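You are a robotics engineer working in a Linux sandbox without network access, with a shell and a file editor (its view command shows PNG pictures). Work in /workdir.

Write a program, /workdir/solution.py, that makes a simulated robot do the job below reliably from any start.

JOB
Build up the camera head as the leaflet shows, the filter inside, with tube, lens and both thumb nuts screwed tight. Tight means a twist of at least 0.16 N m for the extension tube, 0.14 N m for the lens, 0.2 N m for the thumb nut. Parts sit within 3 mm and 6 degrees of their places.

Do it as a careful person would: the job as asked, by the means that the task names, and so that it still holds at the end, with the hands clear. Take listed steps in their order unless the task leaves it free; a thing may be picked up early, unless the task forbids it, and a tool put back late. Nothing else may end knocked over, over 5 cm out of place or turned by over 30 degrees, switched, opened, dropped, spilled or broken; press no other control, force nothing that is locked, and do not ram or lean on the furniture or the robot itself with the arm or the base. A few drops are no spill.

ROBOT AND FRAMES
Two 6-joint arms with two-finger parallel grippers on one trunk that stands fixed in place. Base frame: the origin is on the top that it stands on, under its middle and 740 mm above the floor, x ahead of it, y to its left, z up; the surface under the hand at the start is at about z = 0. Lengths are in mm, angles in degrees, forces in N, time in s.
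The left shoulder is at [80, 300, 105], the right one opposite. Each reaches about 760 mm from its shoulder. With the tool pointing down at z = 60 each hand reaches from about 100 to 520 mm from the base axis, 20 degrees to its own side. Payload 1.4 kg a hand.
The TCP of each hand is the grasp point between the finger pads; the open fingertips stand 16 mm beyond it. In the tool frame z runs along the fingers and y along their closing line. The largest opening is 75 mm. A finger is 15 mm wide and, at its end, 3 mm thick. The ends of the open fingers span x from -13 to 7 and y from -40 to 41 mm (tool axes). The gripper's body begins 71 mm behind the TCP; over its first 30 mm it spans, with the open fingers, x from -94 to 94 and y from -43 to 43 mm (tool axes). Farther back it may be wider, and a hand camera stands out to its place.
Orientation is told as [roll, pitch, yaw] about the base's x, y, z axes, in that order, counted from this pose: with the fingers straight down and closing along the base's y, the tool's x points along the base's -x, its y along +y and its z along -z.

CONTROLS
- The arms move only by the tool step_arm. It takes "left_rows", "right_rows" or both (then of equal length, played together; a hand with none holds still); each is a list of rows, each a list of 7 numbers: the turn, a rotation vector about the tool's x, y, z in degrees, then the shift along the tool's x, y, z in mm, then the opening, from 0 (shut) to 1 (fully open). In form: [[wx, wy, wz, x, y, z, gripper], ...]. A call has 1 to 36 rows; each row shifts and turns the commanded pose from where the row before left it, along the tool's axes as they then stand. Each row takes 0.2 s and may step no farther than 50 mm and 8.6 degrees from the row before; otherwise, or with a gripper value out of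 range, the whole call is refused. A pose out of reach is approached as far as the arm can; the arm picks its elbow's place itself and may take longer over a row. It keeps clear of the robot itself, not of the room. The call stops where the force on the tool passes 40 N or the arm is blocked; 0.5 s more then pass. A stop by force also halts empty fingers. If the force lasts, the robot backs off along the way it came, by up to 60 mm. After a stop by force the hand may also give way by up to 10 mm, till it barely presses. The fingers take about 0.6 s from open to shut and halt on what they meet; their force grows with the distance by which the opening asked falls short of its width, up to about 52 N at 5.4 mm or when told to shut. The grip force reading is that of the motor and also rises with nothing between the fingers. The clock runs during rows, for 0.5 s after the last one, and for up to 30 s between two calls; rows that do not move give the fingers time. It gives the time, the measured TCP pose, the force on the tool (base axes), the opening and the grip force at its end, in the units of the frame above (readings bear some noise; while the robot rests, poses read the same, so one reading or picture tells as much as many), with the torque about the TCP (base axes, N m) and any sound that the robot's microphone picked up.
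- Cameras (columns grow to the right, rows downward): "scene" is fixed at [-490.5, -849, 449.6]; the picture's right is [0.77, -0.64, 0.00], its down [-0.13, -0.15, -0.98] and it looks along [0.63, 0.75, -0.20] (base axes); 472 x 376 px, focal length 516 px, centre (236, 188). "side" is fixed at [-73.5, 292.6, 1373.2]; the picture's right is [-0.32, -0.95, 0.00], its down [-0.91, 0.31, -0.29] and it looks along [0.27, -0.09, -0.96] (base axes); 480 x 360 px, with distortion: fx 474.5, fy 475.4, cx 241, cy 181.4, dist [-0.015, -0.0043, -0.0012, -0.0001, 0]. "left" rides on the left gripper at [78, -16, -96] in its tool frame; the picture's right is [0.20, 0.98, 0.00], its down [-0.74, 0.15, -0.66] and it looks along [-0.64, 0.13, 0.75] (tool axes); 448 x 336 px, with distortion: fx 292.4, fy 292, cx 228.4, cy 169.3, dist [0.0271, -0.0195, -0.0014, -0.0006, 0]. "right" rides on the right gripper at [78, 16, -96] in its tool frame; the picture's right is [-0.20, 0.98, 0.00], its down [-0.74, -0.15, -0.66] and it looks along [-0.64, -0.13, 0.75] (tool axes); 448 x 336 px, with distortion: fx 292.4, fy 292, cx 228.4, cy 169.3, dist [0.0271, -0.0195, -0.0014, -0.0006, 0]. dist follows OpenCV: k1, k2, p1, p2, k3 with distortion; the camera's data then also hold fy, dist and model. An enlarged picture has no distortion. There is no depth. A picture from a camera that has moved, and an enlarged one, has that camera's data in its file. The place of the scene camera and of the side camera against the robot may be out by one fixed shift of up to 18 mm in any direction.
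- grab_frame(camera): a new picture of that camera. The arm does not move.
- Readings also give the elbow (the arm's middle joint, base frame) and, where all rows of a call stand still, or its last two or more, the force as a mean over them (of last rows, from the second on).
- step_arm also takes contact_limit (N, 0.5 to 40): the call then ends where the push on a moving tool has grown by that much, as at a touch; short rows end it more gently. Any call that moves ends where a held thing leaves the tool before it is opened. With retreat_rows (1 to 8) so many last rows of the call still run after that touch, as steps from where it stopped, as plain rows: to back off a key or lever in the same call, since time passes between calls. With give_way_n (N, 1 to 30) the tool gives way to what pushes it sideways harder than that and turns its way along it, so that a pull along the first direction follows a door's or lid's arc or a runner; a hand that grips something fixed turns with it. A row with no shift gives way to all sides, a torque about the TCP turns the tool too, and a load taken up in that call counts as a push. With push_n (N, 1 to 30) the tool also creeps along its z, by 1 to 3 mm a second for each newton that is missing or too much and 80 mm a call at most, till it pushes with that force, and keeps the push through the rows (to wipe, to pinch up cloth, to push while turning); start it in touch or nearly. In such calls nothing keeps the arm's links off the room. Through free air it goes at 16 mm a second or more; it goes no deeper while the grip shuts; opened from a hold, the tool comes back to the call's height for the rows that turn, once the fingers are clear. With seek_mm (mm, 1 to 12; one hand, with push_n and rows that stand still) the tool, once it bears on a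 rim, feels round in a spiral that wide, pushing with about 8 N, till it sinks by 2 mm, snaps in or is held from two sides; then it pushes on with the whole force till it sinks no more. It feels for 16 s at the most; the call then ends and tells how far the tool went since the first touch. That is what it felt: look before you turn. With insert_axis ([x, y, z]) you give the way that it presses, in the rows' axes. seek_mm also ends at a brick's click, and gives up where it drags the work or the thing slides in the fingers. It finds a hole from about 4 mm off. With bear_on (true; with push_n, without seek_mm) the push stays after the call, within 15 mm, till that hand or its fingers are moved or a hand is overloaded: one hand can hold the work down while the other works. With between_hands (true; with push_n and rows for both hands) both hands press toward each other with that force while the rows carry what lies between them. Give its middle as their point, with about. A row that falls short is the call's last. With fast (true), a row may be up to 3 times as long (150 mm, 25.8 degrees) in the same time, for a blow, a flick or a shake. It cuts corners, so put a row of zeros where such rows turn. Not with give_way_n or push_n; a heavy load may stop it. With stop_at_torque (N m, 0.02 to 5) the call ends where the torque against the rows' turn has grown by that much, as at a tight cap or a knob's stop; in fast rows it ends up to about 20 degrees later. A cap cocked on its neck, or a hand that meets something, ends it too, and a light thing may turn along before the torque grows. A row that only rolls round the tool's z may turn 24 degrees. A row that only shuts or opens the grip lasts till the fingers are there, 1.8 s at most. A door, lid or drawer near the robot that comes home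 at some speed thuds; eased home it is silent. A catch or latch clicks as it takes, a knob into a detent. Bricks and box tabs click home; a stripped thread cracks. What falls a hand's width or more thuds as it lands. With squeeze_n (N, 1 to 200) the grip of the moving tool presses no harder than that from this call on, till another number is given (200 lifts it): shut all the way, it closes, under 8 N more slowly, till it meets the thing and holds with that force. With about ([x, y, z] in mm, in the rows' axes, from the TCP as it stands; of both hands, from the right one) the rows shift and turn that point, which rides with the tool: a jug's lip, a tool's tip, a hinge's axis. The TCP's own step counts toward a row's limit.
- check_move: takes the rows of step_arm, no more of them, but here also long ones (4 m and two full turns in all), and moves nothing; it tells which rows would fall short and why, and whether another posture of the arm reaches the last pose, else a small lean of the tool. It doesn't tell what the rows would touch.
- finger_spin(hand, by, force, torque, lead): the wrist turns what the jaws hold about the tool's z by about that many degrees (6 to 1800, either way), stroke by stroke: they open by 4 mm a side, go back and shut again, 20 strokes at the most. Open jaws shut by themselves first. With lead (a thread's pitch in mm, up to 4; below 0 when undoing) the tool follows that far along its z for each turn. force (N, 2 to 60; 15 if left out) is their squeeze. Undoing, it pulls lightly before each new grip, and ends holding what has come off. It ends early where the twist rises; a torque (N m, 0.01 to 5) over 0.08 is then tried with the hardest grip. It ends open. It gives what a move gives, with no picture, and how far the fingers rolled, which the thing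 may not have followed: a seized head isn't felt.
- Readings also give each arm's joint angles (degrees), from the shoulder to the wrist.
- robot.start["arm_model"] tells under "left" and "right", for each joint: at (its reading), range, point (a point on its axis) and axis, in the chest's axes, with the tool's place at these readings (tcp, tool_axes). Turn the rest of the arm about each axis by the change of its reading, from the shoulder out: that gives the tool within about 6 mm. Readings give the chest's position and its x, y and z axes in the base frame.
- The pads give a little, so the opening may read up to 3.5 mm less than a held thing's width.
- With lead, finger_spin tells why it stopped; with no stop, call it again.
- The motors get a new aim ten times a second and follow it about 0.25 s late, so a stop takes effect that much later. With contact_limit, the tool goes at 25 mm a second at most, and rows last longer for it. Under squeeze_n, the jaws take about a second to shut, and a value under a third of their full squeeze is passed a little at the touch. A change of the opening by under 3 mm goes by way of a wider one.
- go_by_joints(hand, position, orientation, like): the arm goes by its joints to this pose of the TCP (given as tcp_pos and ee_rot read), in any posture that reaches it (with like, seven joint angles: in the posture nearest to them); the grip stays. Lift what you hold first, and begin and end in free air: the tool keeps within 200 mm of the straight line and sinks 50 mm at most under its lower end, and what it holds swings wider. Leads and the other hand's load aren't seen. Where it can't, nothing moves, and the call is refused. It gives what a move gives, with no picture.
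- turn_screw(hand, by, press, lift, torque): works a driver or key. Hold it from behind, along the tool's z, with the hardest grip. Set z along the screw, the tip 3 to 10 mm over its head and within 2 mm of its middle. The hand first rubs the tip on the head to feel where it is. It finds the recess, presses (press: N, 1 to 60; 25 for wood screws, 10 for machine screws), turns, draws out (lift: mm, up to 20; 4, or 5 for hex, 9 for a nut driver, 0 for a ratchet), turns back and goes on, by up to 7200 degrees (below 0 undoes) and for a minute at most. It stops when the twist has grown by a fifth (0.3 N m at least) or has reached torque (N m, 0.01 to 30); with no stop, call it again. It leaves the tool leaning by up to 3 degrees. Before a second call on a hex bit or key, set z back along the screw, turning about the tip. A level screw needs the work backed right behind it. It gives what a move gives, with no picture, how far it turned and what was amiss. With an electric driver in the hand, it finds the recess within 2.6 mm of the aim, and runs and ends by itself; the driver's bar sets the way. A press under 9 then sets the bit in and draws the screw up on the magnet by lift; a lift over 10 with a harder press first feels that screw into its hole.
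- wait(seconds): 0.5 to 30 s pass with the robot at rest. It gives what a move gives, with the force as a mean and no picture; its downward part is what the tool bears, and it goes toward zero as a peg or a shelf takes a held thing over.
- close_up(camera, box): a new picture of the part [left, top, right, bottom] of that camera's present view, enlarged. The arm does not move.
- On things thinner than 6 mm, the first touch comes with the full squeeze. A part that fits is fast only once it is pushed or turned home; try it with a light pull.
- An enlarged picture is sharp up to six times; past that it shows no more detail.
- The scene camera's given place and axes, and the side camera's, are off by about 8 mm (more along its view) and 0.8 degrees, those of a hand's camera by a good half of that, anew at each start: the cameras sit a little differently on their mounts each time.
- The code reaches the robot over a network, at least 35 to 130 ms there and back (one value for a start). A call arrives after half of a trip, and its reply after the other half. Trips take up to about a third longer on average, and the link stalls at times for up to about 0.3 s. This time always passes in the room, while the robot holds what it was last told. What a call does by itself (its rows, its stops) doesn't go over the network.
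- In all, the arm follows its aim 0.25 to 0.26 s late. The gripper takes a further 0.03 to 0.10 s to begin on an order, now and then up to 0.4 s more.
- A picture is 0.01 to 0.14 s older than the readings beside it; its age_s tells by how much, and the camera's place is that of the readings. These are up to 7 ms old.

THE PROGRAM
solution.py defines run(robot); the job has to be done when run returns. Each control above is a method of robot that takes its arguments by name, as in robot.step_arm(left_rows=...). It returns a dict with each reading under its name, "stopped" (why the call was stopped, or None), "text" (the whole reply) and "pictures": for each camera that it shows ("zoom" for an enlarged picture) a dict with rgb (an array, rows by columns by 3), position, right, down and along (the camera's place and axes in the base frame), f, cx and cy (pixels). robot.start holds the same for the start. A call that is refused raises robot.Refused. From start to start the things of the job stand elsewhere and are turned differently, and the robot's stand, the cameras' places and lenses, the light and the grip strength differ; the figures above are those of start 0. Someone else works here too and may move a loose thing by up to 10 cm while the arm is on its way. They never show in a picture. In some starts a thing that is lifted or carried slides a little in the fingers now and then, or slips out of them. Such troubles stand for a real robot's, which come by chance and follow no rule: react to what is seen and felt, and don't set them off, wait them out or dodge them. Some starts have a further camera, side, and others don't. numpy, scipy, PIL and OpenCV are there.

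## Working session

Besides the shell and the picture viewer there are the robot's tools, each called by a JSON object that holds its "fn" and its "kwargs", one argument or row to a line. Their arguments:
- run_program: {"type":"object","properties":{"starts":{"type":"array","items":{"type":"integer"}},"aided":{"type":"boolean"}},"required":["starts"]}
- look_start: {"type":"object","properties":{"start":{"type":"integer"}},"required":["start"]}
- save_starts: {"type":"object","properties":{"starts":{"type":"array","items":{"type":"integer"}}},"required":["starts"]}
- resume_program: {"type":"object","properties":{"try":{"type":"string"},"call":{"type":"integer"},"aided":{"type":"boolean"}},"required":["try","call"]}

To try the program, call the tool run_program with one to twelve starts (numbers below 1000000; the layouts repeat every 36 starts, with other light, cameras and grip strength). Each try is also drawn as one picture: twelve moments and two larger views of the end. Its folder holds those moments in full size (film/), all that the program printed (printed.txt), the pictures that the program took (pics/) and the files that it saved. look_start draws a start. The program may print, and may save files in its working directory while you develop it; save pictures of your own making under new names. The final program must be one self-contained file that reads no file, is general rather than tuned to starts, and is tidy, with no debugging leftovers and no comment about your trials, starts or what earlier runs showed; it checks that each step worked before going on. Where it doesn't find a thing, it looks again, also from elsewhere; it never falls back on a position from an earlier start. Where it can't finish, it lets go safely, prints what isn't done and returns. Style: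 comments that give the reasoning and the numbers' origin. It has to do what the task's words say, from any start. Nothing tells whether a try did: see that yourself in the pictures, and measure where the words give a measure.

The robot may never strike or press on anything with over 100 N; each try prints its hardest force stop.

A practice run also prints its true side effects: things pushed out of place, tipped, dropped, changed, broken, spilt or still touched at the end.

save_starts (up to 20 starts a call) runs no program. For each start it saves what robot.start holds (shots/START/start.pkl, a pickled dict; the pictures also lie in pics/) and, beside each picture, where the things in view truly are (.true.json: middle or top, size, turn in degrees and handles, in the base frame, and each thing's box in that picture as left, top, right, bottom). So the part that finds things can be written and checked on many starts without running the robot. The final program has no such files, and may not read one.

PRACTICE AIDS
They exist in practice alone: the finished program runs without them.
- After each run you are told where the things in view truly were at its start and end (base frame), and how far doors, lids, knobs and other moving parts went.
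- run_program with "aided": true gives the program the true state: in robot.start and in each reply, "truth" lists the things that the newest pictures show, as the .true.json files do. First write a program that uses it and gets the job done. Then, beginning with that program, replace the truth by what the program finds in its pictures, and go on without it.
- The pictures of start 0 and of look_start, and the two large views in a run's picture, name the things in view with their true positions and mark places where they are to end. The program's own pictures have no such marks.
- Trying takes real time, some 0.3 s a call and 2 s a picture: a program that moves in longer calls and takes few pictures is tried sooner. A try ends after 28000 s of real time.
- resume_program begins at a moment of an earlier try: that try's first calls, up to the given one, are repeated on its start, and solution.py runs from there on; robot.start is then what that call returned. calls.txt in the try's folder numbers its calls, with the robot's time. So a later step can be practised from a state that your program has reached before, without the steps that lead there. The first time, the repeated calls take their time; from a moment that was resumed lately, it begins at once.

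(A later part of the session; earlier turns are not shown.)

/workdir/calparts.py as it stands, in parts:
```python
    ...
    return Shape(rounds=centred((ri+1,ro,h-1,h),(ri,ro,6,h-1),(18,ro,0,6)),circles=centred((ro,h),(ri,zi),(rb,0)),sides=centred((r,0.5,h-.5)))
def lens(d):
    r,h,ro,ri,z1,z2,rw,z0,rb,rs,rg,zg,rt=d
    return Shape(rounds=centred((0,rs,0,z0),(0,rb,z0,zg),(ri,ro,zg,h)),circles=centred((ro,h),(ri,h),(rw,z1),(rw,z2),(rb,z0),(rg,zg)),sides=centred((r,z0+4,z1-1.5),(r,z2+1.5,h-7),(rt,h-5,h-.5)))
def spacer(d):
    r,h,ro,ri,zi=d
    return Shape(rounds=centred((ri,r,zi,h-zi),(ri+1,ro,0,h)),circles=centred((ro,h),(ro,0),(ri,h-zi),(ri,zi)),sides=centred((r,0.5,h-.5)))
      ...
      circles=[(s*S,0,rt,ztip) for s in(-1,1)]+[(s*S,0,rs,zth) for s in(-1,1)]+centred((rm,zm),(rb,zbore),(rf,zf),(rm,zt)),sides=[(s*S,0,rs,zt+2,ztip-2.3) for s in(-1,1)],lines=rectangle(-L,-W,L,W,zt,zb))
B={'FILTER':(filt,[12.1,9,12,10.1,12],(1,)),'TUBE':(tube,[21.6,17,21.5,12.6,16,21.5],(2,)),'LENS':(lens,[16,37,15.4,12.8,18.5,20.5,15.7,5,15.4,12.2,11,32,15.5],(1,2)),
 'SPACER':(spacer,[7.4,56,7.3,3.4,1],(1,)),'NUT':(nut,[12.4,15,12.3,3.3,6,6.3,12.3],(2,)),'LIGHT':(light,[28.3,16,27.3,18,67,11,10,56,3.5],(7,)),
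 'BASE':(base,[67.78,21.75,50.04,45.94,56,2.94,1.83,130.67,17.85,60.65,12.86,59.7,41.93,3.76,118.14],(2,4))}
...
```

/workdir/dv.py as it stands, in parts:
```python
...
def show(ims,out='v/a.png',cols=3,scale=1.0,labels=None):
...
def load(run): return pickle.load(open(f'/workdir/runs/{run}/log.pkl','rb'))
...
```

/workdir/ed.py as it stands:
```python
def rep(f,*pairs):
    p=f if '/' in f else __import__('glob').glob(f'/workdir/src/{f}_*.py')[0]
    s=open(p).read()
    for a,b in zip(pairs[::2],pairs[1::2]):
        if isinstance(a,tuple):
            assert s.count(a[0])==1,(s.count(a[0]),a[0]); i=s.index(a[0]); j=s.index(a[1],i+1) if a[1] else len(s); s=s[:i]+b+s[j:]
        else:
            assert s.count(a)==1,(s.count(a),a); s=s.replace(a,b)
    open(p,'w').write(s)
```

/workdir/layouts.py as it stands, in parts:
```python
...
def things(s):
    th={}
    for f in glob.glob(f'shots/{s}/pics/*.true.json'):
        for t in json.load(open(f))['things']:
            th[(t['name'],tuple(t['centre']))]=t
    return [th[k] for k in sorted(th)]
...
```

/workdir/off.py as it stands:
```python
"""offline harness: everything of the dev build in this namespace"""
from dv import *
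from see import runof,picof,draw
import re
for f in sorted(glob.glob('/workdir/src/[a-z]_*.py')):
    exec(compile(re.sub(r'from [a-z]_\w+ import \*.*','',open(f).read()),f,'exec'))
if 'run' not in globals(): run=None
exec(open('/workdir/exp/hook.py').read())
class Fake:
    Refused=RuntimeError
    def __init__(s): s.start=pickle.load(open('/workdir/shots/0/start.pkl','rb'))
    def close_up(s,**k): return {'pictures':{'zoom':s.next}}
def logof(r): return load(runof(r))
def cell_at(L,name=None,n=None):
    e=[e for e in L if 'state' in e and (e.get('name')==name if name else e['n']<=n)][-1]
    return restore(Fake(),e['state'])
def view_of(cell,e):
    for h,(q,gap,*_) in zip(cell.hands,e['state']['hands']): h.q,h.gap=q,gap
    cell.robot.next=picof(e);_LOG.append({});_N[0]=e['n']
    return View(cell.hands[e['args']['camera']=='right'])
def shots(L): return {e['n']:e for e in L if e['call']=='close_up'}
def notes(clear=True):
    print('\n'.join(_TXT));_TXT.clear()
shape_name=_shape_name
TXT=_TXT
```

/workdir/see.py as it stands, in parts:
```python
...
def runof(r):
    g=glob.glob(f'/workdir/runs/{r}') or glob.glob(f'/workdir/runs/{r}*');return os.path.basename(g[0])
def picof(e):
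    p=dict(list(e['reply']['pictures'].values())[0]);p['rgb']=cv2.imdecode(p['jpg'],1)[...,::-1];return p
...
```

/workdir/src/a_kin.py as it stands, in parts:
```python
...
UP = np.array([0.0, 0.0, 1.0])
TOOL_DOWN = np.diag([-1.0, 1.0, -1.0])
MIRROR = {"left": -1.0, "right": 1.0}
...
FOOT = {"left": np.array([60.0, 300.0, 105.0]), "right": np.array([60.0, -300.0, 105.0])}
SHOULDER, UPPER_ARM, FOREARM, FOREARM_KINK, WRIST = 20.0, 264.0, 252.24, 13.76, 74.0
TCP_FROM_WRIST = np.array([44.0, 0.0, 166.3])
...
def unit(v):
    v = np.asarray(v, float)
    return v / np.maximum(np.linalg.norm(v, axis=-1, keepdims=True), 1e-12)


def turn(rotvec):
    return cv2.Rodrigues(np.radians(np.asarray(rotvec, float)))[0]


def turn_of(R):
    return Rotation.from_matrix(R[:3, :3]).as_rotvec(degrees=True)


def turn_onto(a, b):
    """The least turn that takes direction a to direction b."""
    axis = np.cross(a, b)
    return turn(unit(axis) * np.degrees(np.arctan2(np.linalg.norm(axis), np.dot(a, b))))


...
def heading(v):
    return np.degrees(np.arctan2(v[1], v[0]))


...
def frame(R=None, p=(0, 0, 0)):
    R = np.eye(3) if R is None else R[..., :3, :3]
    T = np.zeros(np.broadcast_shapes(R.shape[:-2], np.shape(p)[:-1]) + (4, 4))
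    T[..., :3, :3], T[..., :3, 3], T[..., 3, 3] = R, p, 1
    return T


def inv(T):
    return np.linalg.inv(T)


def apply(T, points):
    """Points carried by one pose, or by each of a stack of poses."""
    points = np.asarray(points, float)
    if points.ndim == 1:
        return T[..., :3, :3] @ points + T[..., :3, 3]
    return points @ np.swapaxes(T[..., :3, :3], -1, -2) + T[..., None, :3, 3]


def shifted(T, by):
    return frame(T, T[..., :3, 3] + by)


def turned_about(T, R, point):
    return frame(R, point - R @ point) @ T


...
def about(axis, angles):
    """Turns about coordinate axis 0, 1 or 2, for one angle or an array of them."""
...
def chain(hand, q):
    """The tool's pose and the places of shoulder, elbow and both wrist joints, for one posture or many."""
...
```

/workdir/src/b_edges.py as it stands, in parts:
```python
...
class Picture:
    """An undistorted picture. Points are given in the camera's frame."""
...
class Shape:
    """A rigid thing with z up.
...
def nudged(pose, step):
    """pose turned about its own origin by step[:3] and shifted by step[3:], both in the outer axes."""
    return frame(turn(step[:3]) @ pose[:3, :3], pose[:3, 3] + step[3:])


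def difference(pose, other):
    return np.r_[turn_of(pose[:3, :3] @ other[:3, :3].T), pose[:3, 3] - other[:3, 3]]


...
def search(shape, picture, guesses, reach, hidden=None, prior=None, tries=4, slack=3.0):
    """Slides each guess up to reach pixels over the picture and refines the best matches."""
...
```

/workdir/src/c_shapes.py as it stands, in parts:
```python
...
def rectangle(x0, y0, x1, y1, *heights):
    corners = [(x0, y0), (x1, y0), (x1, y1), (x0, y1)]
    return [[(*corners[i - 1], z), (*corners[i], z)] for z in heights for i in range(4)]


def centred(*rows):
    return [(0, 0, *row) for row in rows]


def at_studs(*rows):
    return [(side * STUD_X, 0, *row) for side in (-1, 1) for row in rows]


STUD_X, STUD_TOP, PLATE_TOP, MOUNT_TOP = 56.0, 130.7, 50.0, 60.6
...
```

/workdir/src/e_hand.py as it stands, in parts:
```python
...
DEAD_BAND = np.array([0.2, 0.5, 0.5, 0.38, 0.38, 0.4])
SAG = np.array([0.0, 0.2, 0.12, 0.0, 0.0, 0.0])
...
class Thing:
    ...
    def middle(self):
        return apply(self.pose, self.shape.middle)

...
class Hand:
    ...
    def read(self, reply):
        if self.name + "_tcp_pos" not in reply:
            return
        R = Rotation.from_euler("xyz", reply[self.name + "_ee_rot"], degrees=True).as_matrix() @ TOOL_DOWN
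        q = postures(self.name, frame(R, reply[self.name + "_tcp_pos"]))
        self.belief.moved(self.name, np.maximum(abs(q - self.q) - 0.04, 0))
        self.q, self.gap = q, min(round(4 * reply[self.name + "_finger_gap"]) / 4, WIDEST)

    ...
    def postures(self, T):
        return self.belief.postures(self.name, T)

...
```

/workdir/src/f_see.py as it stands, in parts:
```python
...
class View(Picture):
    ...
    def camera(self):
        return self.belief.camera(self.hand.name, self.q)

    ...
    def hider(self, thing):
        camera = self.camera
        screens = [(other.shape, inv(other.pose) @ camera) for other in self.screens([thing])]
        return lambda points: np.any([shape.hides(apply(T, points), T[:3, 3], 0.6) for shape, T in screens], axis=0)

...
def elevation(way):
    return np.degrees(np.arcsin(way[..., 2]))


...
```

View /workdir/start0/pics/000_side.png

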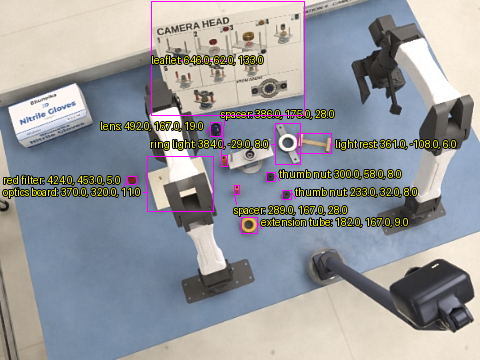

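```bash
cd /workdir && cat dv.py caldim.py layouts.py && cat shots/0/pics/000_side.true.json | head -c 2500
```

```text
import sys; sys.path.insert(0,'/workdir/src')
import pickle,json,glob,os,time
import numpy as np, cv2
np.set_printoptions(precision=2,suppress=True,linewidth=200)
def show(ims,out='v/a.png',cols=3,scale=1.0,labels=None):
    ims=[np.ascontiguousarray(i) for i in ims]
    ims=[cv2.cvtColor(i,cv2.COLOR_GRAY2RGB) if i.ndim==2 else i for i in ims]
    if scale!=1: ims=[cv2.resize(i,None,fx=scale,fy=scale,interpolation=cv2.INTER_CUBIC if scale>1 else cv2.INTER_AREA) for i in ims]
    h=max(i.shape[0] for i in ims);w=max(i.shape[1] for i in ims)
    cols=min(cols,len(ims));rows=(len(ims)+cols-1)//cols
    W=np.zeros((h*rows,w*cols,3),np.uint8)
    for k,i in enumerate(ims):
        y,x=h*(k//cols),w*(k%cols)
        W[y:y+i.shape[0],x:x+i.shape[1]]=i
        cv2.putText(W,str(labels[k] if labels else k),(x+2,y+12),0,0.42,(255,255,0),1,cv2.LINE_AA)
    cv2.imwrite(out,W[...,::-1])
def load(run): return pickle.load(open(f'/workdir/runs/{run}/log.pkl','rb'))
def plot(series,out='v/p.png',w=520,h=260,cols=3):
    ims=[];cs=[(255,80,80),(80,255,80),(100,140,255),(255,255,80),(255,80,255),(80,255,255)]
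    for name,ys in series:
        ys=np.atleast_2d(np.array(ys,float));im=np.zeros((h,w,3),np.uint8);lo,hi=np.nanmin(ys),np.nanmax(ys)+1e-9
        for t in np.linspace(lo,hi,5):
            y=int(h-10-(t-lo)/(hi-lo)*(h-30));cv2.line(im,(45,y),(w,y),(50,50,50));cv2.putText(im,f'{t:.2f}',(0,y+4),0,0.38,(200,200,200),1,cv2.LINE_AA)
        for y,c in zip(ys,cs):
            P=np.c_[48+np.arange(len(y))/max(len(y)-1,1)*(w-55),h-10-(y-lo)/(hi-lo)*(h-30)].astype(np.int32)
            cv2.polylines(im,[P],False,c,1,cv2.LINE_AA)
            for p in P: cv2.circle(im,tuple(p),1,c,-1)
        ims.append(im)
    show(ims,out,cols,labels=[n for n,_ in series])
from dv import *
from b_edges import *
from scipy.spatial import cKDTree
def calibrate(build,d,pics,poses,fixed=(),reaches=(4,3,3,2,2,1.5,1.2,1.2),priors=None,hiddens=None,damp=1.0,verbose=True):
    d=np.array(d,float);poses=list(poses)
    for reach in reaches:
        sh=build(d); alt=[build(d+0.003*e) for e in np.eye(len(d))]
        H=np.eye(len(d))*damp;g=np.zeros(len(d));sc=[]
        for k,pic in enumerate(pics):
            hid=hiddens[k] if hiddens else None
            pr=priors[k] if priors else None
            f=refine(sh,pic,poses[k],hid,pr,reaches=(reach,reach));pose=poses[k]=f.pose;sc.append(f.score)
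            points,px,nr=outline(sh,pose,pic,hid)
            off,cl=pic.nearest_edges(px,nr,reach)
            pull=np.c_[nr,-(nr*points[:,:2]).sum(1)/points[:,2]]*pic.f/points[:,2:]
            J=np.c_[np.radians(np.cross(points-pose[:3,3],pull)),pull]
            D=[]
            for a in alt:
                p2,_,_=outline(a,pose,pic,hid)
                dist,j=cKDTree(p2).query(points)
                D.append(((p2[j]-points)*pull).sum(1)/0.003*(dist<0.02))
            D=np.array(D).T
            w=cl/(1+(off/(0.8*reach))**2)**2/reach**2
            A=J.T@(J*w[:,None])+np.eye(6)*1e-3+(pr[1] if pr else 0);Bm=J.T@(D*w[:,None])
            gp=J.T@(w*off)-(pr[1]@difference(pose,pr[0]) if pr else 0)
            H+=D.T@(D*w[:,None])-Bm.T@np.linalg.solve(A,Bm); g+=D.T@(w*off)-Bm.T@np.linalg.solve(A,gp)
        for i in fixed: H[i,i]+=1e9
        d=d+np.linalg.solve(H,g)
    if verbose: print('score',np.mean(sc).round(3),np.min(sc).round(3),'\n dims',d.round(2).tolist(),'\n sd',np.sqrt(np.diag(np.linalg.inv(H))))
    return d,poses,sc

def calibrate_groups(build,d,groups,poses,prior,fixed=(),reaches=(6,5,4,3,3,2,2,1.5,1.2,1.2),damp=1.0):
    """groups: list of lists of (pic,arg,offset) sharing one pose"""
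    d=np.array(d,float);poses=list(poses)
    for reach in reaches:
        cache={}
        H=np.eye(len(d))*damp;g=np.zeros(len(d));sc=[];back=[]
        for k,grp in enumerate(groups):
            pose=poses[k];A=prior[k][1].copy();gp=-prior[k][1]@difference(pose,prior[k][0]);Bm=np.zeros((6,len(d)))
            for pic,arg in grp:
                if arg not in cache: cache[arg]=(build(d,arg),[build(d+0.003*e,arg) for e in np.eye(len(d))])
                sh,alt=cache[arg]
                points,px,nr=outline(sh,pose,pic)
                off,cl=pic.nearest_edges(px,nr,reach)
                pull=np.c_[nr,-(nr*points[:,:2]).sum(1)/points[:,2]]*pic.f/points[:,2:]
                J=np.c_[np.radians(np.cross(points-pose[:3,3],pull)),pull]
                D=[]
                for a in alt:
                    p2,_,_=outline(a,pose,pic)
                    dist,j=cKDTree(p2).query(points)
                    D.append(((p2[j]-points)*pull).sum(1)/0.003*(dist<0.02))
                D=np.array(D).T
                w=cl/(1+(off/(0.8*reach))**2)**2/reach**2;sc.append(np.mean(np.sqrt(cl)*np.exp(-.5*(off/1.3)**2)))
                A+=J.T@(J*w[:,None]);Bm+=J.T@(D*w[:,None]);gp+=J.T@(w*off);H+=D.T@(D*w[:,None]);g+=D.T@(w*off)
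            H-=Bm.T@np.linalg.solve(A,Bm); g-=Bm.T@np.linalg.solve(A,gp);back.append((A,Bm,gp))
        for i in fixed: H[i,i]+=1e9
        dd=np.linalg.solve(H,g);d=d+dd
        poses=[nudged(p,np.linalg.solve(A,gp-Bm@dd)) for p,(A,Bm,gp) in zip(poses,back)]
    print('score',np.mean(sc).round(3),np.min(sc).round(3),'\n dims',d.round(2).tolist(),'\n sd',np.sqrt(np.diag(np.linalg.inv(H))))
    return d,poses
import pickle,json,glob,os
import numpy as np
def things(s):
    th={}
    for f in glob.glob(f'shots/{s}/pics/*.true.json'):
        for t in json.load(open(f))['things']:
            th[(t['name'],tuple(t['centre']))]=t
    return [th[k] for k in sorted(th)]
if __name__=='__main__':
    ab={'extension tube':'T','lens':'L','light rest':'rest','optics board':'B','red filter':'F','ring light':'R','spacer':'S','thumb nut':'N','leaflet':'leaf'}
    for s in range(36):
        out=[]
        for t in things(s):
            if t['name'].startswith('box'): continue
            c=t['centre']
            out.append(f"{ab.get(t['name'],t['name'])}({c[0]:.0f},{c[1]:.0f}"+(f",z{t['foot_top_z'][0]:.0f}" if t['foot_top_z'][0]>0.5 else '')+(f",t{t['tilt']}" if t['tilt'] else '')+(f",y{t['yaw']:.0f}" if t['name'] in('optics board','light rest') else '')+')')
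        print(s, '' if os.path.exists(f'shots/{s}/pics/000_side.png') else 'NOSIDE',' '.join(out))
{"time_s": 0.0, "things": [{"name": "red filter", "centre": [424.0, 453.0, 5.0], "size": [24.0, 24.0, 9.0], "yaw": 92.0, "tilt": 0, "foot_top_z": [0.0, 9.0], "box": [127, 176, 136, 184]}, {"name": "ring light", "centre": [384.0, -29.0, 8.0], "size": [134.0, 57.0, 16.0], "yaw": 4.0, "tilt": 0, "foot_top_z": [0.0, 16.0], "box": [275, 123, 300, 164]}, {"name": "spacer", "centre": [386.0, 175.0, 28.0], "size": [14.0, 15.0, 56.0], "yaw": -169.0, "tilt": 2, "foot_top_z": [0.0, 57.0], "box": [221, 155, 227, 166]}, {"name": "spacer", "centre": [289.0, 167.0, 28.0], "size": [14.0, 15.0, 56.0], "yaw": -17.0, "tilt": 0, "foot_top_z": [0.0, 56.0], "box": [234, 185, 239, 194]}, {"name": "extension tube", "centre": [182.0, 167.0, 9.0], "size": [43.0, 43.0, 17.0], "yaw": -65.0, "tilt": 0, "foot_top_z": [0.0, 17.0], "box": [241, 217, 257, 233]}, {"name": "lens", "centre": [492.0, 167.0, 19.0], "size": [32.0, 33.0, 37.0], "yaw": 1.0, "tilt": 0, "foot_top_z": [0.0, 37.0], "box": [210, 122, 221, 136]}, {"name": "thumb nut", "centre": [233.0, 32.0, 8.0], "size": [25.0, 25.0, 15.0], "yaw": 79.0, "tilt": 0, "foot_top_z": [0.0, 15.0], "box": [282, 190, 291, 199]}, {"name": "thumb nut", "centre": [300.0, 58.0, 8.0], "size": [25.0, 25.0, 15.0], "yaw": 128.0, "tilt": 0, "foot_top_z": [0.0, 15.0], "box": [266, 172, 275, 181]}, {"name": "optics board", "centre": [370.0, 320.0, 11.0], "size": [170.0, 120.0, 22.0], "yaw": -90.0, "tilt": 0, "foot_top_z": [0.0, 22.0], "box": [147, 156, 213, 211]}, {"name": "light rest", "centre": [361.0, -108.0, 6.0], "size": [96.0, 44.0, 12.0], "yaw": -120.0, "tilt": 0, "foot_top_z": [0.0, 12.0], "box": [297, 133, 331, 153]}, {"name": "leaflet", "centre": [646.0, 62.0, 133.0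], "size": [420.0, 193.0, 265.0], "yaw": -97.0, "tilt": 0, "foot_top_z": [0.0, 265.0], "box": [151, 1, 304, 115]}]}
```

```bash
cd /workdir && cat > /tmp/p1.py <<'EOF'
import sys; sys.path.insert(0,'/workdir')
from ed import rep
rep('c',("STUD_X, STUD_TOP, PLATE_TOP, MOUNT_TOP =","# The board's two pegs"),'''STUD_X, STUD_TOP, PLATE_TOP, MOUNT_TOP = 56.0, 130.2, 50.0, 60.7
BASE = Shape(rounds=at_studs((0, 2.95, PLATE_TOP, 129.2))
             + centred((12.7, 17.7, PLATE_TOP, 59.8), (13.7, 17.7, 59.8, MOUNT_TOP), (0, 41.9, 0, 4)),
             blocks=[(-67.8, -21.75, 45.8, 67.8, 21.75, PLATE_TOP), (-22, -17, 4, 22, 17, 45.8)],
             circles=at_studs((1.9, STUD_TOP), (2.95, 117.6))
             + centred((17.7, MOUNT_TOP), (12.7, 59.8), (17.7, PLATE_TOP), (41.9, 4)),
             sides=at_studs((2.95, 52, 127.9)), lines=rectangle(-67.8, -21.75, 67.8, 21.75, PLATE_TOP, 45.8))
FILTER = Shape(rounds=centred((10.3, 12.4, 4.5, 9), (0, 12.4, 0, 4.5)),
               circles=centred((12.45, 9), (10.3, 9), (12.3, 0)), sides=centred((12.4, 0.5, 8.5)))
TUBE = Shape(rounds=centred((13.3, 21.5, 15.5, 16.5), (12.3, 21.5, 6, 15.5), (18, 21.5, 0, 6)),
             circles=centred((21.5, 16.5), (12.35, 15.5), (21.6, 0)), sides=centred((21.8, 0.5, 16)))
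LENS = Shape(rounds=centred((0, 12.2, 0, 5.4), (0, 15.4, 5.4, 32.1), (13.3, 15.4, 32.1, 37)),
             circles=centred((15.4, 37), (13.3, 37), (15.7, 18.5), (15.7, 20.1), (15.4, 5.4)),
             sides=centred((16.1, 9.4, 17), (16.1, 21.6, 30), (15.9, 32, 36.5)))
SPACER = Shape(rounds=centred((3.4, 7.5, 0.5, 55.5), (4.4, 7.5, 0, 56)),
               circles=centred((7.5, 56), (7.5, 0), (3.4, 55.5), (3.4, 0.5)), sides=centred((7.5, 0.5, 55.5)))
NUT = Shape(rounds=centred((3.5, 12.3, 4.6, 14.3), (3.5, 6.7, 0, 4.6)),
            circles=centred((12.3, 14.3), (3.5, 14.3), (12.4, 4.6), (6.7, 0)),
            sides=centred((12.6, 5.1, 13.8), (6.7, 0.5, 4.6)))
LIGHT = Shape(rounds=centred((17, 28.8, 0, 15.6)),
              blocks=[(26, -10.9, 0, 66.9, 10.9, 9.7), (-66.9, -10.9, 0, -26, 10.9, 9.7)],
              circles=centred((27.4, 16.6), (18.35, 16.6), (28.8, 0)) + at_studs((3.45, 9.7)), sides=centred((28.8, 1, 14)),
              lines=[line for s in (-1, 1) for z in (0, 9.7) for line in rectangle(27 * s, -10.9, 66.9 * s, 10.9, z)[1:]])
''')
EOF
python3 /tmp/p1.py; cat > t12.py <<'EOF'
from off import *
ims=[];lab=[]
for r in ('012_start9','012_start12','012_start2'):
    L=logof(r);nf=[e['n'] for e in L if e.get('name')=='found'][0]
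    for n,e in shots(L).items():
        if n<=nf or not e['fits']: continue
        f=e['fits'][0]
        if f[0]!=sys.argv[1]: continue
        P=e['camera']@f[1];el=elevation(unit(e['camera'][:3,3]-apply(P,globals()[f[0]].middle)))
        pic=Picture(picof(e));ims.append((255*(pic.rgb/255)**0.6).astype(np.uint8));lab.append(f'{n} el{el:.0f} {f[2]:.2f}')
show(ims[::2],cols=4,labels=lab[::2],scale=1)
EOF
python3 t12.py LENS
```

```text
(no output)
```

View /workdir/v/a.png

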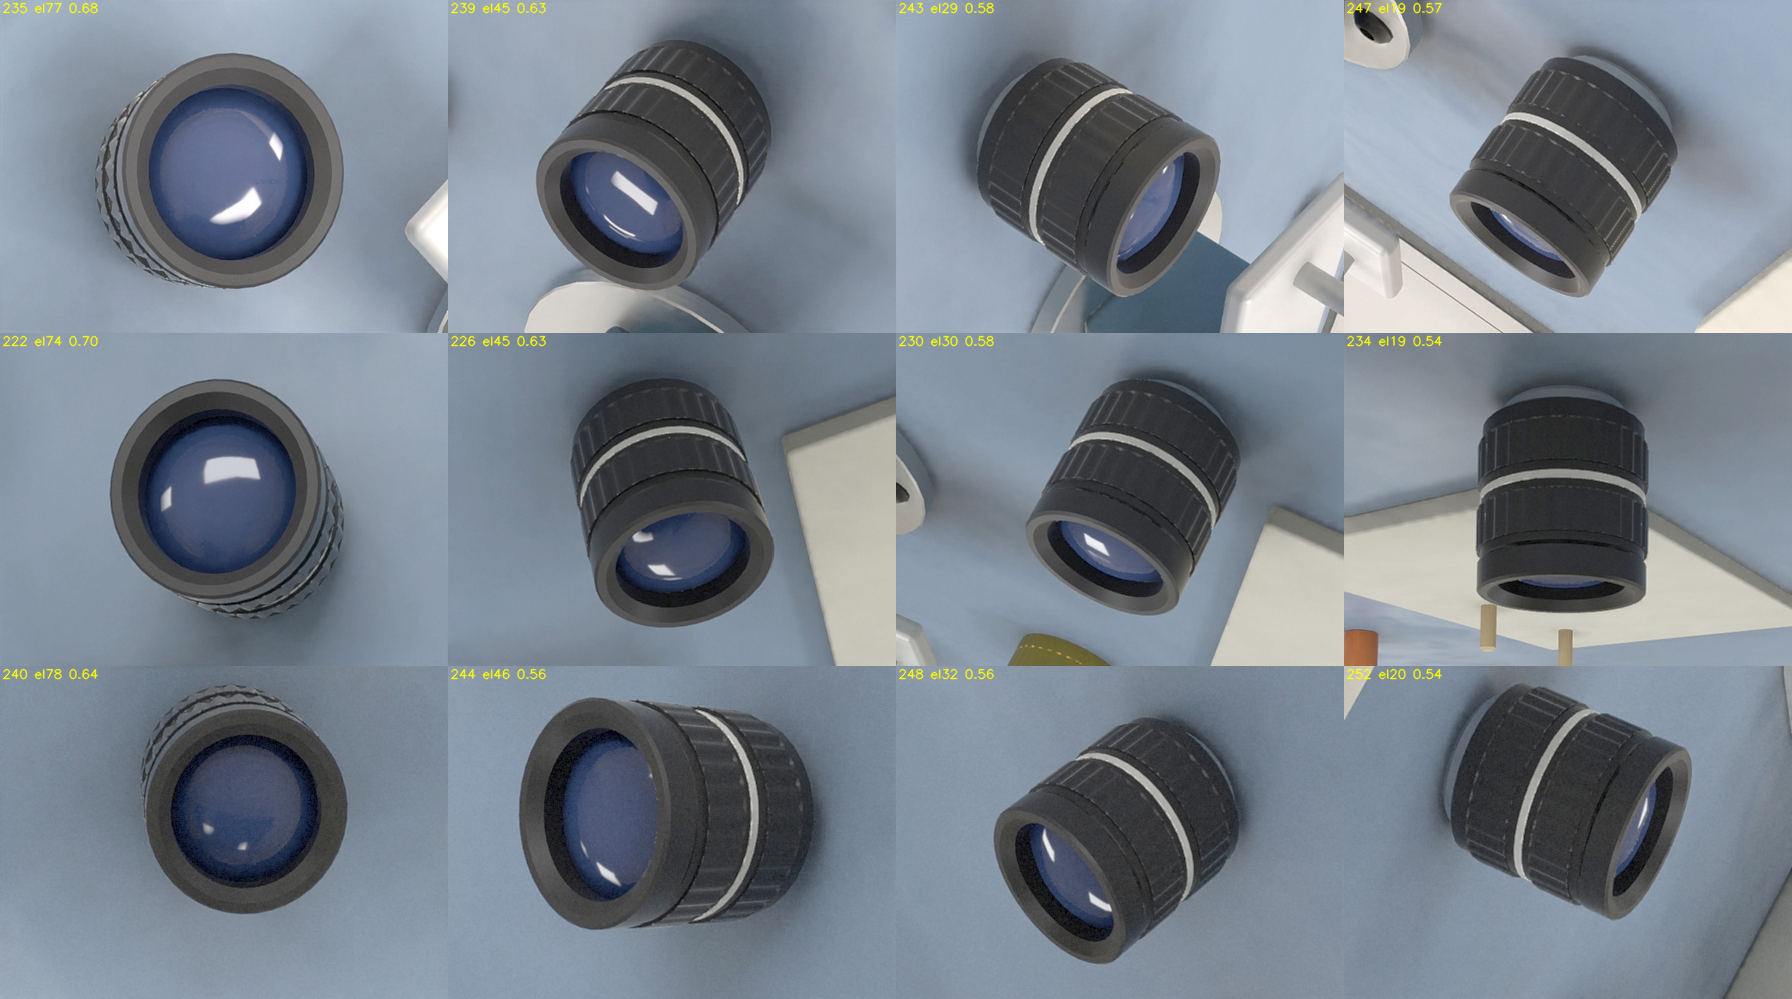

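```bash
cd /workdir && python3 - <<'EOF'
from ed import rep
rep('./calparts.py',("def lens(d):","def spacer(d):"),'''def lens(d):
    r,h,ro,ri,zi,z1,z2,rw,z0,rb,zg,rt=d
    return Shape(rounds=centred((0,12.2,0,z0),(0,rb,z0,zg),(ri,rb,zg,zi),(15,ro,zi,h)),circles=centred((ro,h),(ri,zi),(rw,z1),(rw,z2),(rb,z0),(ri,zg)),sides=centred((r,z0+4,z1-1.5),(r,z2+1.5,h-7),(rt,h-5,h-.5)))
''',"[16,37,15.4,12.8,18.5,20.5,15.7,5,15.4,12.2,11,32,15.5],(1,2)","[16.1,36.6,15.7,12.9,35.3,18.5,20.1,15.7,5.4,15.4,31,15.8],(0,1)")
EOF
python3 calparts.py LENS
```

```text
LENS 24
score 0.782 0.578 
 dims [16.1, 36.6, 15.48, 11.99, 34.65, 18.02, 19.62, 15.65, 4.96, 15.28, 30.87, 15.87] 
 sd [0.   0.   0.02 0.01 0.01 0.02 0.02 0.01 0.03 0.02 0.03 0.02]
```

View /workdir/v/a.png

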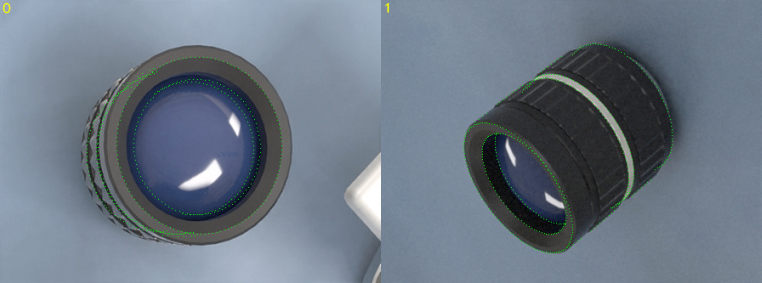

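```bash
cd /workdir && python3 - <<'EOF'
from ed import rep
rep('./calparts.py',"[16.1,36.6,15.7,12.9,35.3,18.5,20.1,15.7,5.4,15.4,31,15.8],(0,1)","[16.1,36.3,15.75,12.0,34.7,18.05,19.65,15.65,5,15.3,30.9,15.87],(0,8)")
EOF
python3 calparts.py LENS
cat > ba2.py <<'EOF'
from off import *
from scipy.optimize import least_squares
from layouts import things
TR={'FILTER':'red filter','TUBE':'extension tube','LENS':'lens','SPACER':'spacer','NUT':'thumb nut','LIGHT':'ring light'}
names=['BASE']+list(TR)
runs=sys.argv[1:];obs=[];cells=[];parts=[]
for k,r in enumerate(runs):
    L=logof(r);cell=cell_at(L,'found');cells.append(cell);th=things(int(runof(r).split('start')[1])%36)
    for n,e in shots(L).items():
        h=e['args']['camera'];q=e['state']['hands'][h=='right'][0];best={}
        for f in e['fits']:
            if f[0] in names and f[2]>max(0.5,best.get(f[0],(0,0,0))[2]): best[f[0]]=f
        for name,pose,score,count,info in best.values():
            sh=globals()[name];v=view_of(cell,e)
            if v.f<400: continue
            if (v.camera@pose)[2,2]<0: pose=pose@turned_about(frame(),about(0,180),sh.middle)
            mid=apply(v.camera@pose,sh.middle)
            T=[t for t in cell.things if t.shape is sh]
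            if not T: continue
            t=min(T,key=lambda t:np.linalg.norm(t.middle-mid))
            if np.linalg.norm(t.middle-mid)>30: continue
            f=search(sh,v,[shifted(pose,pose[:3,3]*s) for s in(-.02,0,.02,.04)],10,v.hider(t))
            if f.score<0.68: continue
            pose=f.pose;C=inv(f.information+1e-3*np.eye(6));j=None
            if name!='BASE':
                tt=min((x for x in th if x['name']==TR[name]),key=lambda x:np.linalg.norm(x['centre']-mid))
                if tt['tilt']>2: continue
                if t not in [p[0] for p in parts]: parts.append((t,k,np.r_[tt['centre'][:2],round(tt['foot_top_z'][0])],name))
                j=[p[0] for p in parts].index(t)
            s=unit(pose[:3,3]);C[3:,3:]+=np.outer(s,s)*(0.002*np.linalg.norm(pose[:3,3]))**2
            W=np.linalg.cholesky(inv(C+np.diag([.2 if name=='BASE' else .7]*3+[.9]*3)**2)).T
            obs.append((k,h,q,name,pose,j,W,n,f.score))
print(len(obs),{n:(sum(o[3]==n for o in obs),np.mean([o[-1] for o in obs if o[3]==n]).round(2)) for n in names})
NG=14;K=len(cells)
def sag(h,q,g):
    T,pl=chain(h,q);rad=np.hypot(*(pl[2]-FOOT[h])[:2])/300;com=apply(T,np.array([-30,0,-100.]))
    ax=about(2,MIRROR[h]*q[0])@about(1,q[1:4].sum()-180)[:,0]*-MIRROR[h]
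    return np.array([0,g[0]*rad,g[1]*np.sin(np.radians(q[1]+q[2]-14)),g[2]*np.sin(np.radians(q[1:4].sum())),g[3]*np.cross(com-pl[3],-UP)@ax/70,0])+g[4]*np.array([0,1,1,0,0,0])*np.sin(np.radians(q[1:4].sum()))
def res(p,show=False):
    sc=dict(zip(names,1+p[:7]/100));out=[p[:7]/5,p[8:NG]/3];PP=p[NG+39*K:].reshape(-1,2)
    for k,cell in enumerate(cells):
        b=cell.belief;x=p[NG+39*k:NG+39*(k+1)];b.x[:]=0;b.x[:18]=x[:18];b.x[24:42]=x[18:36];b.x[50:53]=x[36:];b.x[53]=p[8]
        out.append(x[:36]/np.array([.4,.4,.05,1.5,1.5,1.5,1.5,1,1,3,3,3,.4,.4,.4,5,5,5]*2))
        out.append((x[12:18]-M0[k][0])/[.3,.3,.3,.7,.7,.7]);out.append((x[30:36]-M0[k][1])/[.3,.3,.3,.7,.7,.7])
    D={}
    for k,h,q,name,pose,j,W,n,_ in obs:
        b=cells[k].belief
        C=inv(b.camera(h,q+sag(h,q,p[9:NG])));pose=frame(pose,pose[:3,3]*sc[name])
        if j is None: d=difference(pose,C@b.pose('base'))
        else:
            d=np.r_[turn_of(turn_onto(C[:3,2],pose[:3,2])),pose[:3,3]-apply(C,np.r_[PP[j],parts[j][2][2]])]
        out.append(W@d);D.setdefault(name,[]).append(np.r_[d,d[3:]@unit(pose[:3,3])])
    if show:
        for n in D: print(n,'sd',1.48*np.median(np.abs(D[n]),0),'mean',np.mean(D[n],0))
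    return np.concatenate(out)
M0=[[c.belief[h,'mount'].copy() for h in MIRROR] for c in cells]
p=np.r_[np.zeros(NG),np.concatenate([np.r_[c.belief.x[:18],c.belief.x[24:42],c.belief.x[50:53]] for c in cells]),np.ravel([t.middle[:2] for t,*_ in parts])]
s=least_squares(res,p,loss='soft_l1',max_nfev=8);p=s.x;res(p,True);sd=np.sqrt(np.diag(inv(s.jac.T@s.jac+1e-6*np.eye(len(p)))))
print('rms',np.sqrt(np.mean(s.fun**2)),dict(zip(names,p[:7].round(2).tolist())),'z,sag',p[8:NG],'\nsd',sd[:NG])
for k in range(K):
    x=p[NG+39*k:NG+39*(k+1)];print(x[:12],x[12:18]-M0[k][0]);print(x[18:30],x[30:36]-M0[k][1]);B=cells[k].belief.pose('base');print(B[:3,3],heading(B[:3,0]))
EOF
```

```text
LENS 24
score 0.744 0.519 
 dims [16.1, 36.6, 15.57, 12.01, 34.67, 18.11, 19.71, 15.69, 5.0, 15.27, 30.91, 15.87] 
 sd [0.   0.03 0.02 0.01 0.03 0.02 0.02 0.02 0.   0.02 0.04 0.02]
```

```bash
cd /workdir && python3 - <<'EOF'
from ed import rep
rep('c',("LENS = Shape(","SPACER = Shape("),'''LENS = Shape(rounds=centred((0, 12.2, 0, 5), (0, 15.3, 5, 30.9), (12, 15.3, 30.9, 34.7), (15, 15.55, 34.7, 36.6)),
             circles=centred((15.55, 36.6), (12, 34.7), (12, 30.9), (15.7, 19.7), (15.7, 18.1), (15.3, 5)),
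             sides=centred((16.1, 9, 16.6), (16.1, 21.2, 29.6), (15.9, 31.6, 36.1)))
''')
EOF
time python3 ba2.py 012_start2 012_start9 012_start12
```

```text
302 {'BASE': (123, np.float64(0.84)), 'FILTER': (30, np.float64(0.87)), 'TUBE': (30, np.float64(0.9)), 'LENS': (30, np.float64(0.79)), 'SPACER': (36, np.float64(0.94)), 'NUT': (29, np.float64(0.8)), 'LIGHT': (24, np.float64(0.89))}
BASE sd [0.16 0.2  0.17 0.9  1.38 1.17 1.11] mean [-0.07  0.02  0.   -0.07  0.71 -0.1  -0.43]
TUBE sd [0.13 0.14 0.18 3.17 1.86 1.31 1.11] mean [-0.03 -0.08 -0.02  0.38  1.41  0.03 -0.34]
SPACER sd [0.61 0.61 0.27 2.3  2.52 1.68 2.13] mean [-0.28 -0.27  0.02 -0.35  1.85 -0.67 -1.23]
FILTER sd [0.51 0.41 0.14 0.61 1.62 1.14 1.23] mean [-0.13 -0.02  0.   -0.28  0.99 -0.47 -0.7 ]
LENS sd [0.27 0.25 0.14 1.15 1.28 1.25 1.37] mean [ 0.04  0.12  0.04 -0.21  0.36 -0.51 -0.59]
NUT sd [0.2  0.17 0.15 0.66 1.03 1.02 0.93] mean [-0.07  0.03 -0.03 -0.23  0.2   0.22  0.14]
LIGHT sd [0.29 0.13 0.21 1.96 1.36 1.25 1.24] mean [ 0.35  0.14  0.06 -0.54  0.08 -0.47 -0.41]
rms 1.374648123935349 {'BASE': 0.24, 'FILTER': -1.87, 'TUBE': 2.46, 'LENS': 3.06, 'SPACER': -1.06, 'NUT': 2.09, 'LIGHT': -0.21} z,sag [-0.47  0.4   0.36  0.78  0.47 -0.06] 
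sd [   0.14    0.22    0.25    0.24    0.26    0.24    0.26 1000.      0.34    0.08    0.18    0.08    0.07    0.05]
[ 0.22 -1.03  0.    0.37 -1.34 -0.79 -1.39  0.12  0.43  1.6   0.21 -1.48] [-0.03  0.1  -0.    0.02  0.01  0.27]
[-0.27 -0.83 -0.01 -0.01  0.46 -0.02  1.87 -0.16 -0.04 -2.3   0.06 -1.96] [ 0.02  0.13  0.03 -0.2  -0.    0.21]
[371.18 -41.33  -0.47] 91.6187577452445
[ 0.02 -0.89  0.02  0.21 -0.1  -0.49 -2.35  0.13  0.08  0.2  -0.86 -1.22] [-0.06  0.06  0.09 -0.19 -0.02  0.56]
[-0.22 -1.17  0.02 -0.23 -0.1   0.92  2.05  0.34 -0.03 -4.71  0.72  3.44] [ 0.16  0.3  -0.13 -0.19  0.23  0.43]
[381.31 -38.53  -0.47] 91.90850256186441
[ 0.23 -1.03  0.16  0.63 -2.96 -0.52 -0.6  -0.13  0.06  0.72  2.7   1.  ] [ 0.01 -0.12  0.14 -0.15 -0.13  0.37]
[-0.01 -0.55  0.   -0.44  3.36  0.94  1.39 -0.43  0.3  -2.38  1.08 -2.32] [ 0.08  0.07 -0.05 -0.02 -0.03  0.34]
[370.26  55.93  -0.47] 91.12870659612508
real	1m56.699s
user	1m55.476s
sys	0m1.402s
```

```bash
cd /workdir && python3 - <<'EOF'
s=open('ba2.py').read()
head=s[:s.index('NG=14')]
head+='''
dirs={}
for k,r in enumerate(runs):
    L=logof(r);last={h:None for h in MIRROR};sg={h:np.zeros(6) for h in MIRROR}
    for n,e in shots(L).items():
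        for i,h in enumerate(MIRROR):
            q,_,aim,*_=e['state']['hands'][i];dirs[k,n,h]=postures(h,aim)-q
pickle.dump(dict(obs=obs,dirs=dirs,parts=[(t.middle,k,c,n) for t,k,c,n in parts],B=[(c.belief.x,c.belief.nominal) for c in cells]),open('obs.pkl','wb'))
'''
open('ba2a.py','w').write(head)
EOF
python3 ba2a.py 012_start2 012_start9 012_start12
cat > ba3.py <<'EOF'
from off import *
D=pickle.load(open('obs.pkl','rb'));obs,dirs,parts,B=D['obs'],D['dirs'],D['parts'],D['B']
names=['BASE','FILTER','TUBE','LENS','SPACER','NUT','LIGHT']
def chain2(hand,q,g):
    m=MIRROR[hand];swing,lift,elbow,pitch,nod,roll=q
    R=about(2,m*swing);p=FOOT[hand]+(SHOULDER+g[0])*R[:,0]+g[1]*R[:,1]
    R=R@about(0,g[8])
    for L,s in ((UPPER_ARM+g[2],lift),(FOREARM+g[3],lift+elbow-FOREARM_KINK),(WRIST+g[4],lift+elbow+pitch)): p=p+L*(R@about(1,s))[:,2]
    R=R@about(1,lift+elbow+pitch-180)@about(0,-m*(nod-90))@about(1,g[9])@about(2,-m*roll)@TOOL_DOWN
    return frame(R,p+R@(TCP_FROM_WRIST+g[5:8]))
def feats(h,q):
    T,pl=chain(h,q);rad=np.hypot(*(pl[2]-FOOT[h])[:2])/300;com=apply(T,np.array([-30,0,-100.]))
    ax=about(2,MIRROR[h]*q[0])@about(1,q[1:4].sum()-180)[:,0]*-MIRROR[h]
    return np.array([0,rad,np.sin(np.radians(q[1]+q[2]-14)),np.sin(np.radians(q[1:4].sum())),np.cross(com-pl[3],-UP)@ax/70,MIRROR[h]*T[2,1]])
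Q0=np.array([0,10,90,30,90,0])
def solve(opts):
    P={};S={}
    def add(k,sd,x=None): S[k]=np.array(sd,float);P[k]=np.zeros(len(sd)) if x is None else np.array(x,float)
    for n in names: add(n,[5 if n!='BASE' else 1])
    add('z',[3]);add('sag',[3]*6)
    if 'dir' in opts: add('dir',[1]*6)
    if 'ggeo' in opts: add('ggeo',[5]*8+[1,1])
    if 'gscale' in opts: add('gscale',[1]*6)
    if 'tilt' in opts:
        for k in range(len(B)): add((k,'tilt'),[2,2])
    for j in range(len(parts)): add(('p',j),[50,50])
    for k in range(len(B)):
        add((k,'base'),[9,50,50])
        for h in MIRROR:
            add((k,h,'root'),[.4,.4,.05,1.5,1.5,1.5]);add((k,h,'zero'),[1.5,1,1,3,3,3]);add((k,h,'mount'),[.3,.3,.3,.7,.7,.7])
            if 'scale' in opts: add((k,h,'scale'),[1]*6)
            if 'quad' in opts: add((k,h,'quad'),[1]*6)
            if 'geo' in opts: add((k,h,'geo'),[3]*8+[.5,.5])
            if 'cam' in opts: add((k,h,'cam'),[2])
    F=[feats(o[1],o[2]) for o in obs]
    def one(i):
        k,h,q,name,pose,j,W,n,_=obs[i];g=lambda key,n=6:P.get(key,np.zeros(n));x,nom=B[k];o=24*(h=='right')
        u=np.radians(q-Q0)
        qq=q+P[k,h,'zero']+P['sag']*F[i]+g('dir')*np.clip((dirs[k,n,h]+SAG)/DEAD_BAND,-1,1)+(g('gscale')+g((k,h,'scale')))*np.sin(u)+g((k,h,'quad'))*(np.cos(u)-1)
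        C=frame(turn([*g((k,'tilt'),2),0]))@nudged(frame(p=FOOT[h]),P[k,h,'root'])@frame(p=-FOOT[h])@chain2(h,qq,g('ggeo',10)+g((k,h,'geo'),10))@nudged(nom[h,'mount'],x[o+12:o+18]+P[k,h,'mount'])
        C=inv(C);pose=frame(pose,pose[:3,3]*(1+P[name][0]/100)*[1,1,1+g((k,h,'cam'),1)[0]/100])
        if j is None: return difference(pose,C@nudged(nom['base'],np.r_[0,0,x[50:53]+P[k,'base'],P['z']]))
        return np.r_[turn_of(turn_onto(C[:3,2],pose[:3,2])),pose[:3,3]-apply(C,np.r_[parts[j][0][:2]+P['p',j],parts[j][2][2]])]
    keys=list(P);idx=dict(zip(keys,np.cumsum([0]+[len(P[k]) for k in keys])));sd=np.concatenate([S[k] for k in keys])
    for it in range(4):
        x=np.concatenate([P[k] for k in keys]);H=np.diag(sd**-2.);gr=x/sd**2;R=[];cost=((x/sd)**2).sum()
        for i,(k,h,q,name,pose,j,W,n,_) in enumerate(obs):
            d=one(i);R.append(d);J=np.zeros((6,len(x)))
            if it in(0,1): 
              for key in keys:
                if key==name or key in('z','sag','dir','ggeo','gscale') or key==('p',j) or (isinstance(key,tuple) and key[0]==k and key[1] in(h,'base','tilt')):
                    for a in range(len(P[key])):
                        P[key][a]+=.01;J[:,idx[key]+a]=(one(i)-d)/.01;P[key][a]-=.01
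              JJ[i]=W@J
            r=W@d;w=1/np.sqrt(1+(r/2)**2) if it else np.ones(6);H+=JJ[i].T@(JJ[i]*w[:,None]);gr+=JJ[i].T@(w*r);cost+=(w*r*r).sum()
        st=-np.linalg.solve(H,gr)
        for key in keys: P[key]+=st[idx[key]:idx[key]+len(P[key])]
    print(opts,'cost',round(cost),'sd',1.48*np.median(np.abs(R),0),{n:round(P[n][0],2).item() for n in names})
    for key in keys:
        if key in('z','sag','dir','ggeo','gscale') or (isinstance(key,tuple) and key[-1] in opts+['']) or 'v' in opts and key[-1] in('root','zero'): print('   ',key,P[key])
JJ={}
for o in sys.argv[1:]: solve(o.split(','))
EOF
(python3 ba3.py tilt,dir tilt,ggeo,gscale > /tmp/o1 &  python3 ba3.py tilt,scale,quad tilt,geo,cam > /tmp/o2; wait; cat /tmp/o1 /tmp/o2)
```

```text
302 {'BASE': (123, np.float64(0.84)), 'FILTER': (30, np.float64(0.87)), 'TUBE': (30, np.float64(0.9)), 'LENS': (30, np.float64(0.79)), 'SPACER': (36, np.float64(0.94)), 'NUT': (29, np.float64(0.8)), 'LIGHT': (24, np.float64(0.89))}
['tilt', 'dir'] cost 566 sd [0.21 0.18 0.11 0.41 0.53 0.62] {'BASE': 0.12, 'FILTER': -1.08, 'TUBE': 3.06, 'LENS': 3.65, 'SPACER': -0.05, 'NUT': 2.53, 'LIGHT': 0.39}
    z [0.93]
    sag [ 0.    0.47 -0.01  0.81  0.57  0.03]
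    dir [-0.1  -0.04 -0.02 -0.01  0.03 -0.06]
    (0, 'tilt') [-0.05 -0.82]
    (1, 'tilt') [-0.23 -0.97]
    (2, 'tilt') [ 0.07 -0.73]
['tilt', 'ggeo', 'gscale'] cost 646 sd [0.2  0.19 0.12 0.49 0.6  0.6 ] {'BASE': 0.08, 'FILTER': -1.18, 'TUBE': 2.94, 'LENS': 3.47, 'SPACER': -0.2, 'NUT': 2.35, 'LIGHT': 0.19}
    z [1.05]
    sag [ 0.    0.78 -0.    0.88  0.26  0.09]
    ggeo [ 0.33 -0.07  0.17  0.97 -0.65 -0.06  0.1   2.21 -0.    0.16]
    gscale [ 0.01 -0.23 -0.05 -0.06 -0.34 -0.04]
    (0, 'tilt') [-0.09 -0.95]
    (1, 'tilt') [-0.22 -1.11]
    (2, 'tilt') [ 0.04 -0.85]
['tilt', 'scale', 'quad'] cost 628 sd [0.21 0.19 0.12 0.45 0.57 0.59] {'BASE': 0.12, 'FILTER': -1.03, 'TUBE': 3.05, 'LENS': 3.66, 'SPACER': -0.08, 'NUT': 2.56, 'LIGHT': 0.37}
    z [0.9]
    sag [0.   0.52 0.09 0.83 0.26 0.04]
    (0, 'tilt') [-0.   -0.89]
    (1, 'tilt') [-0.18 -1.08]
    (2, 'tilt') [ 0.02 -0.68]
    (0, 'left', 'scale') [-0.01 -0.17 -0.04 -0.01 -0.17 -0.04]
    (0, 'left', 'quad') [ 0.03  0.13 -0.14 -0.17  0.19 -0.07]
    (0, 'right', 'scale') [-0.08 -0.31 -0.27 -0.08 -0.46 -0.05]
    (0, 'right', 'quad') [ 0.15  0.72 -0.26  0.21 -0.08  0.02]
    (1, 'left', 'scale') [-0.11 -0.28 -0.22  0.02 -0.42  0.02]
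    (1, 'left', 'quad') [ 0.17  0.51 -0.18  0.36  0.31 -0.01]
    (1, 'right', 'scale') [ 0.07 -0.07 -0.13 -0.2  -0.36  0.06]
    (1, 'right', 'quad') [ 0.15  0.55 -0.1  -0.33 -0.11 -0.02]
    (2, 'left', 'scale') [ 0.02 -0.2  -0.16 -0.03 -0.2  -0.05]
    (2, 'left', 'quad') [ 0.2   0.44 -0.19  0.31  0.04 -0.01]
    (2, 'right', 'scale') [-0.15 -0.17 -0.03  0.05 -0.15 -0.01]
    (2, 'right', 'quad') [-0.1   0.51 -0.16 -0.11 -0.13  0.13]
['tilt', 'geo', 'cam'] cost 636 sd [0.2  0.2  0.13 0.47 0.57 0.6 ] {'BASE': -0.25, 'FILTER': -1.44, 'TUBE': 2.66, 'LENS': 3.2, 'SPACER': -0.48, 'NUT': 2.08, 'LIGHT': -0.04}
    z [1.24]
    sag [0.   0.54 0.08 0.91 0.57 0.03]
    (0, 'tilt') [-0.07 -0.9 ]
    (1, 'tilt') [-0.28 -1.11]
    (2, 'tilt') [ 0.02 -0.78]
    (0, 'left', 'geo') [ 1.7   0.14 -0.5   0.69 -1.42 -0.2   0.01  3.26 -0.01  0.11]
    (0, 'left', 'cam') [0.01]
    (0, 'right', 'geo') [ 0.02 -0.25 -0.54  0.47 -0.12  0.42  0.48  0.57 -0.14  0.17]
    (0, 'right', 'cam') [0.38]
    (1, 'left', 'geo') [ 0.39 -0.02 -0.33  0.12  0.05  0.18 -0.09  0.93  0.01  0.16]
    (1, 'left', 'cam') [0.29]
    (1, 'right', 'geo') [-0.4  -0.37 -1.21  0.59  0.17 -0.48  0.24  0.74  0.01 -0.01]
    (1, 'right', 'cam') [0.24]
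    (2, 'left', 'geo') [ 0.97 -0.18  0.48  0.85 -1.    0.57 -0.19  2.02 -0.06  0.15]
    (2, 'left', 'cam') [0.53]
    (2, 'right', 'geo') [ 0.5   0.08  0.98  1.3  -0.07  0.69  0.17  1.94  0.17  0.12]
    (2, 'right', 'cam') [0.64]
```

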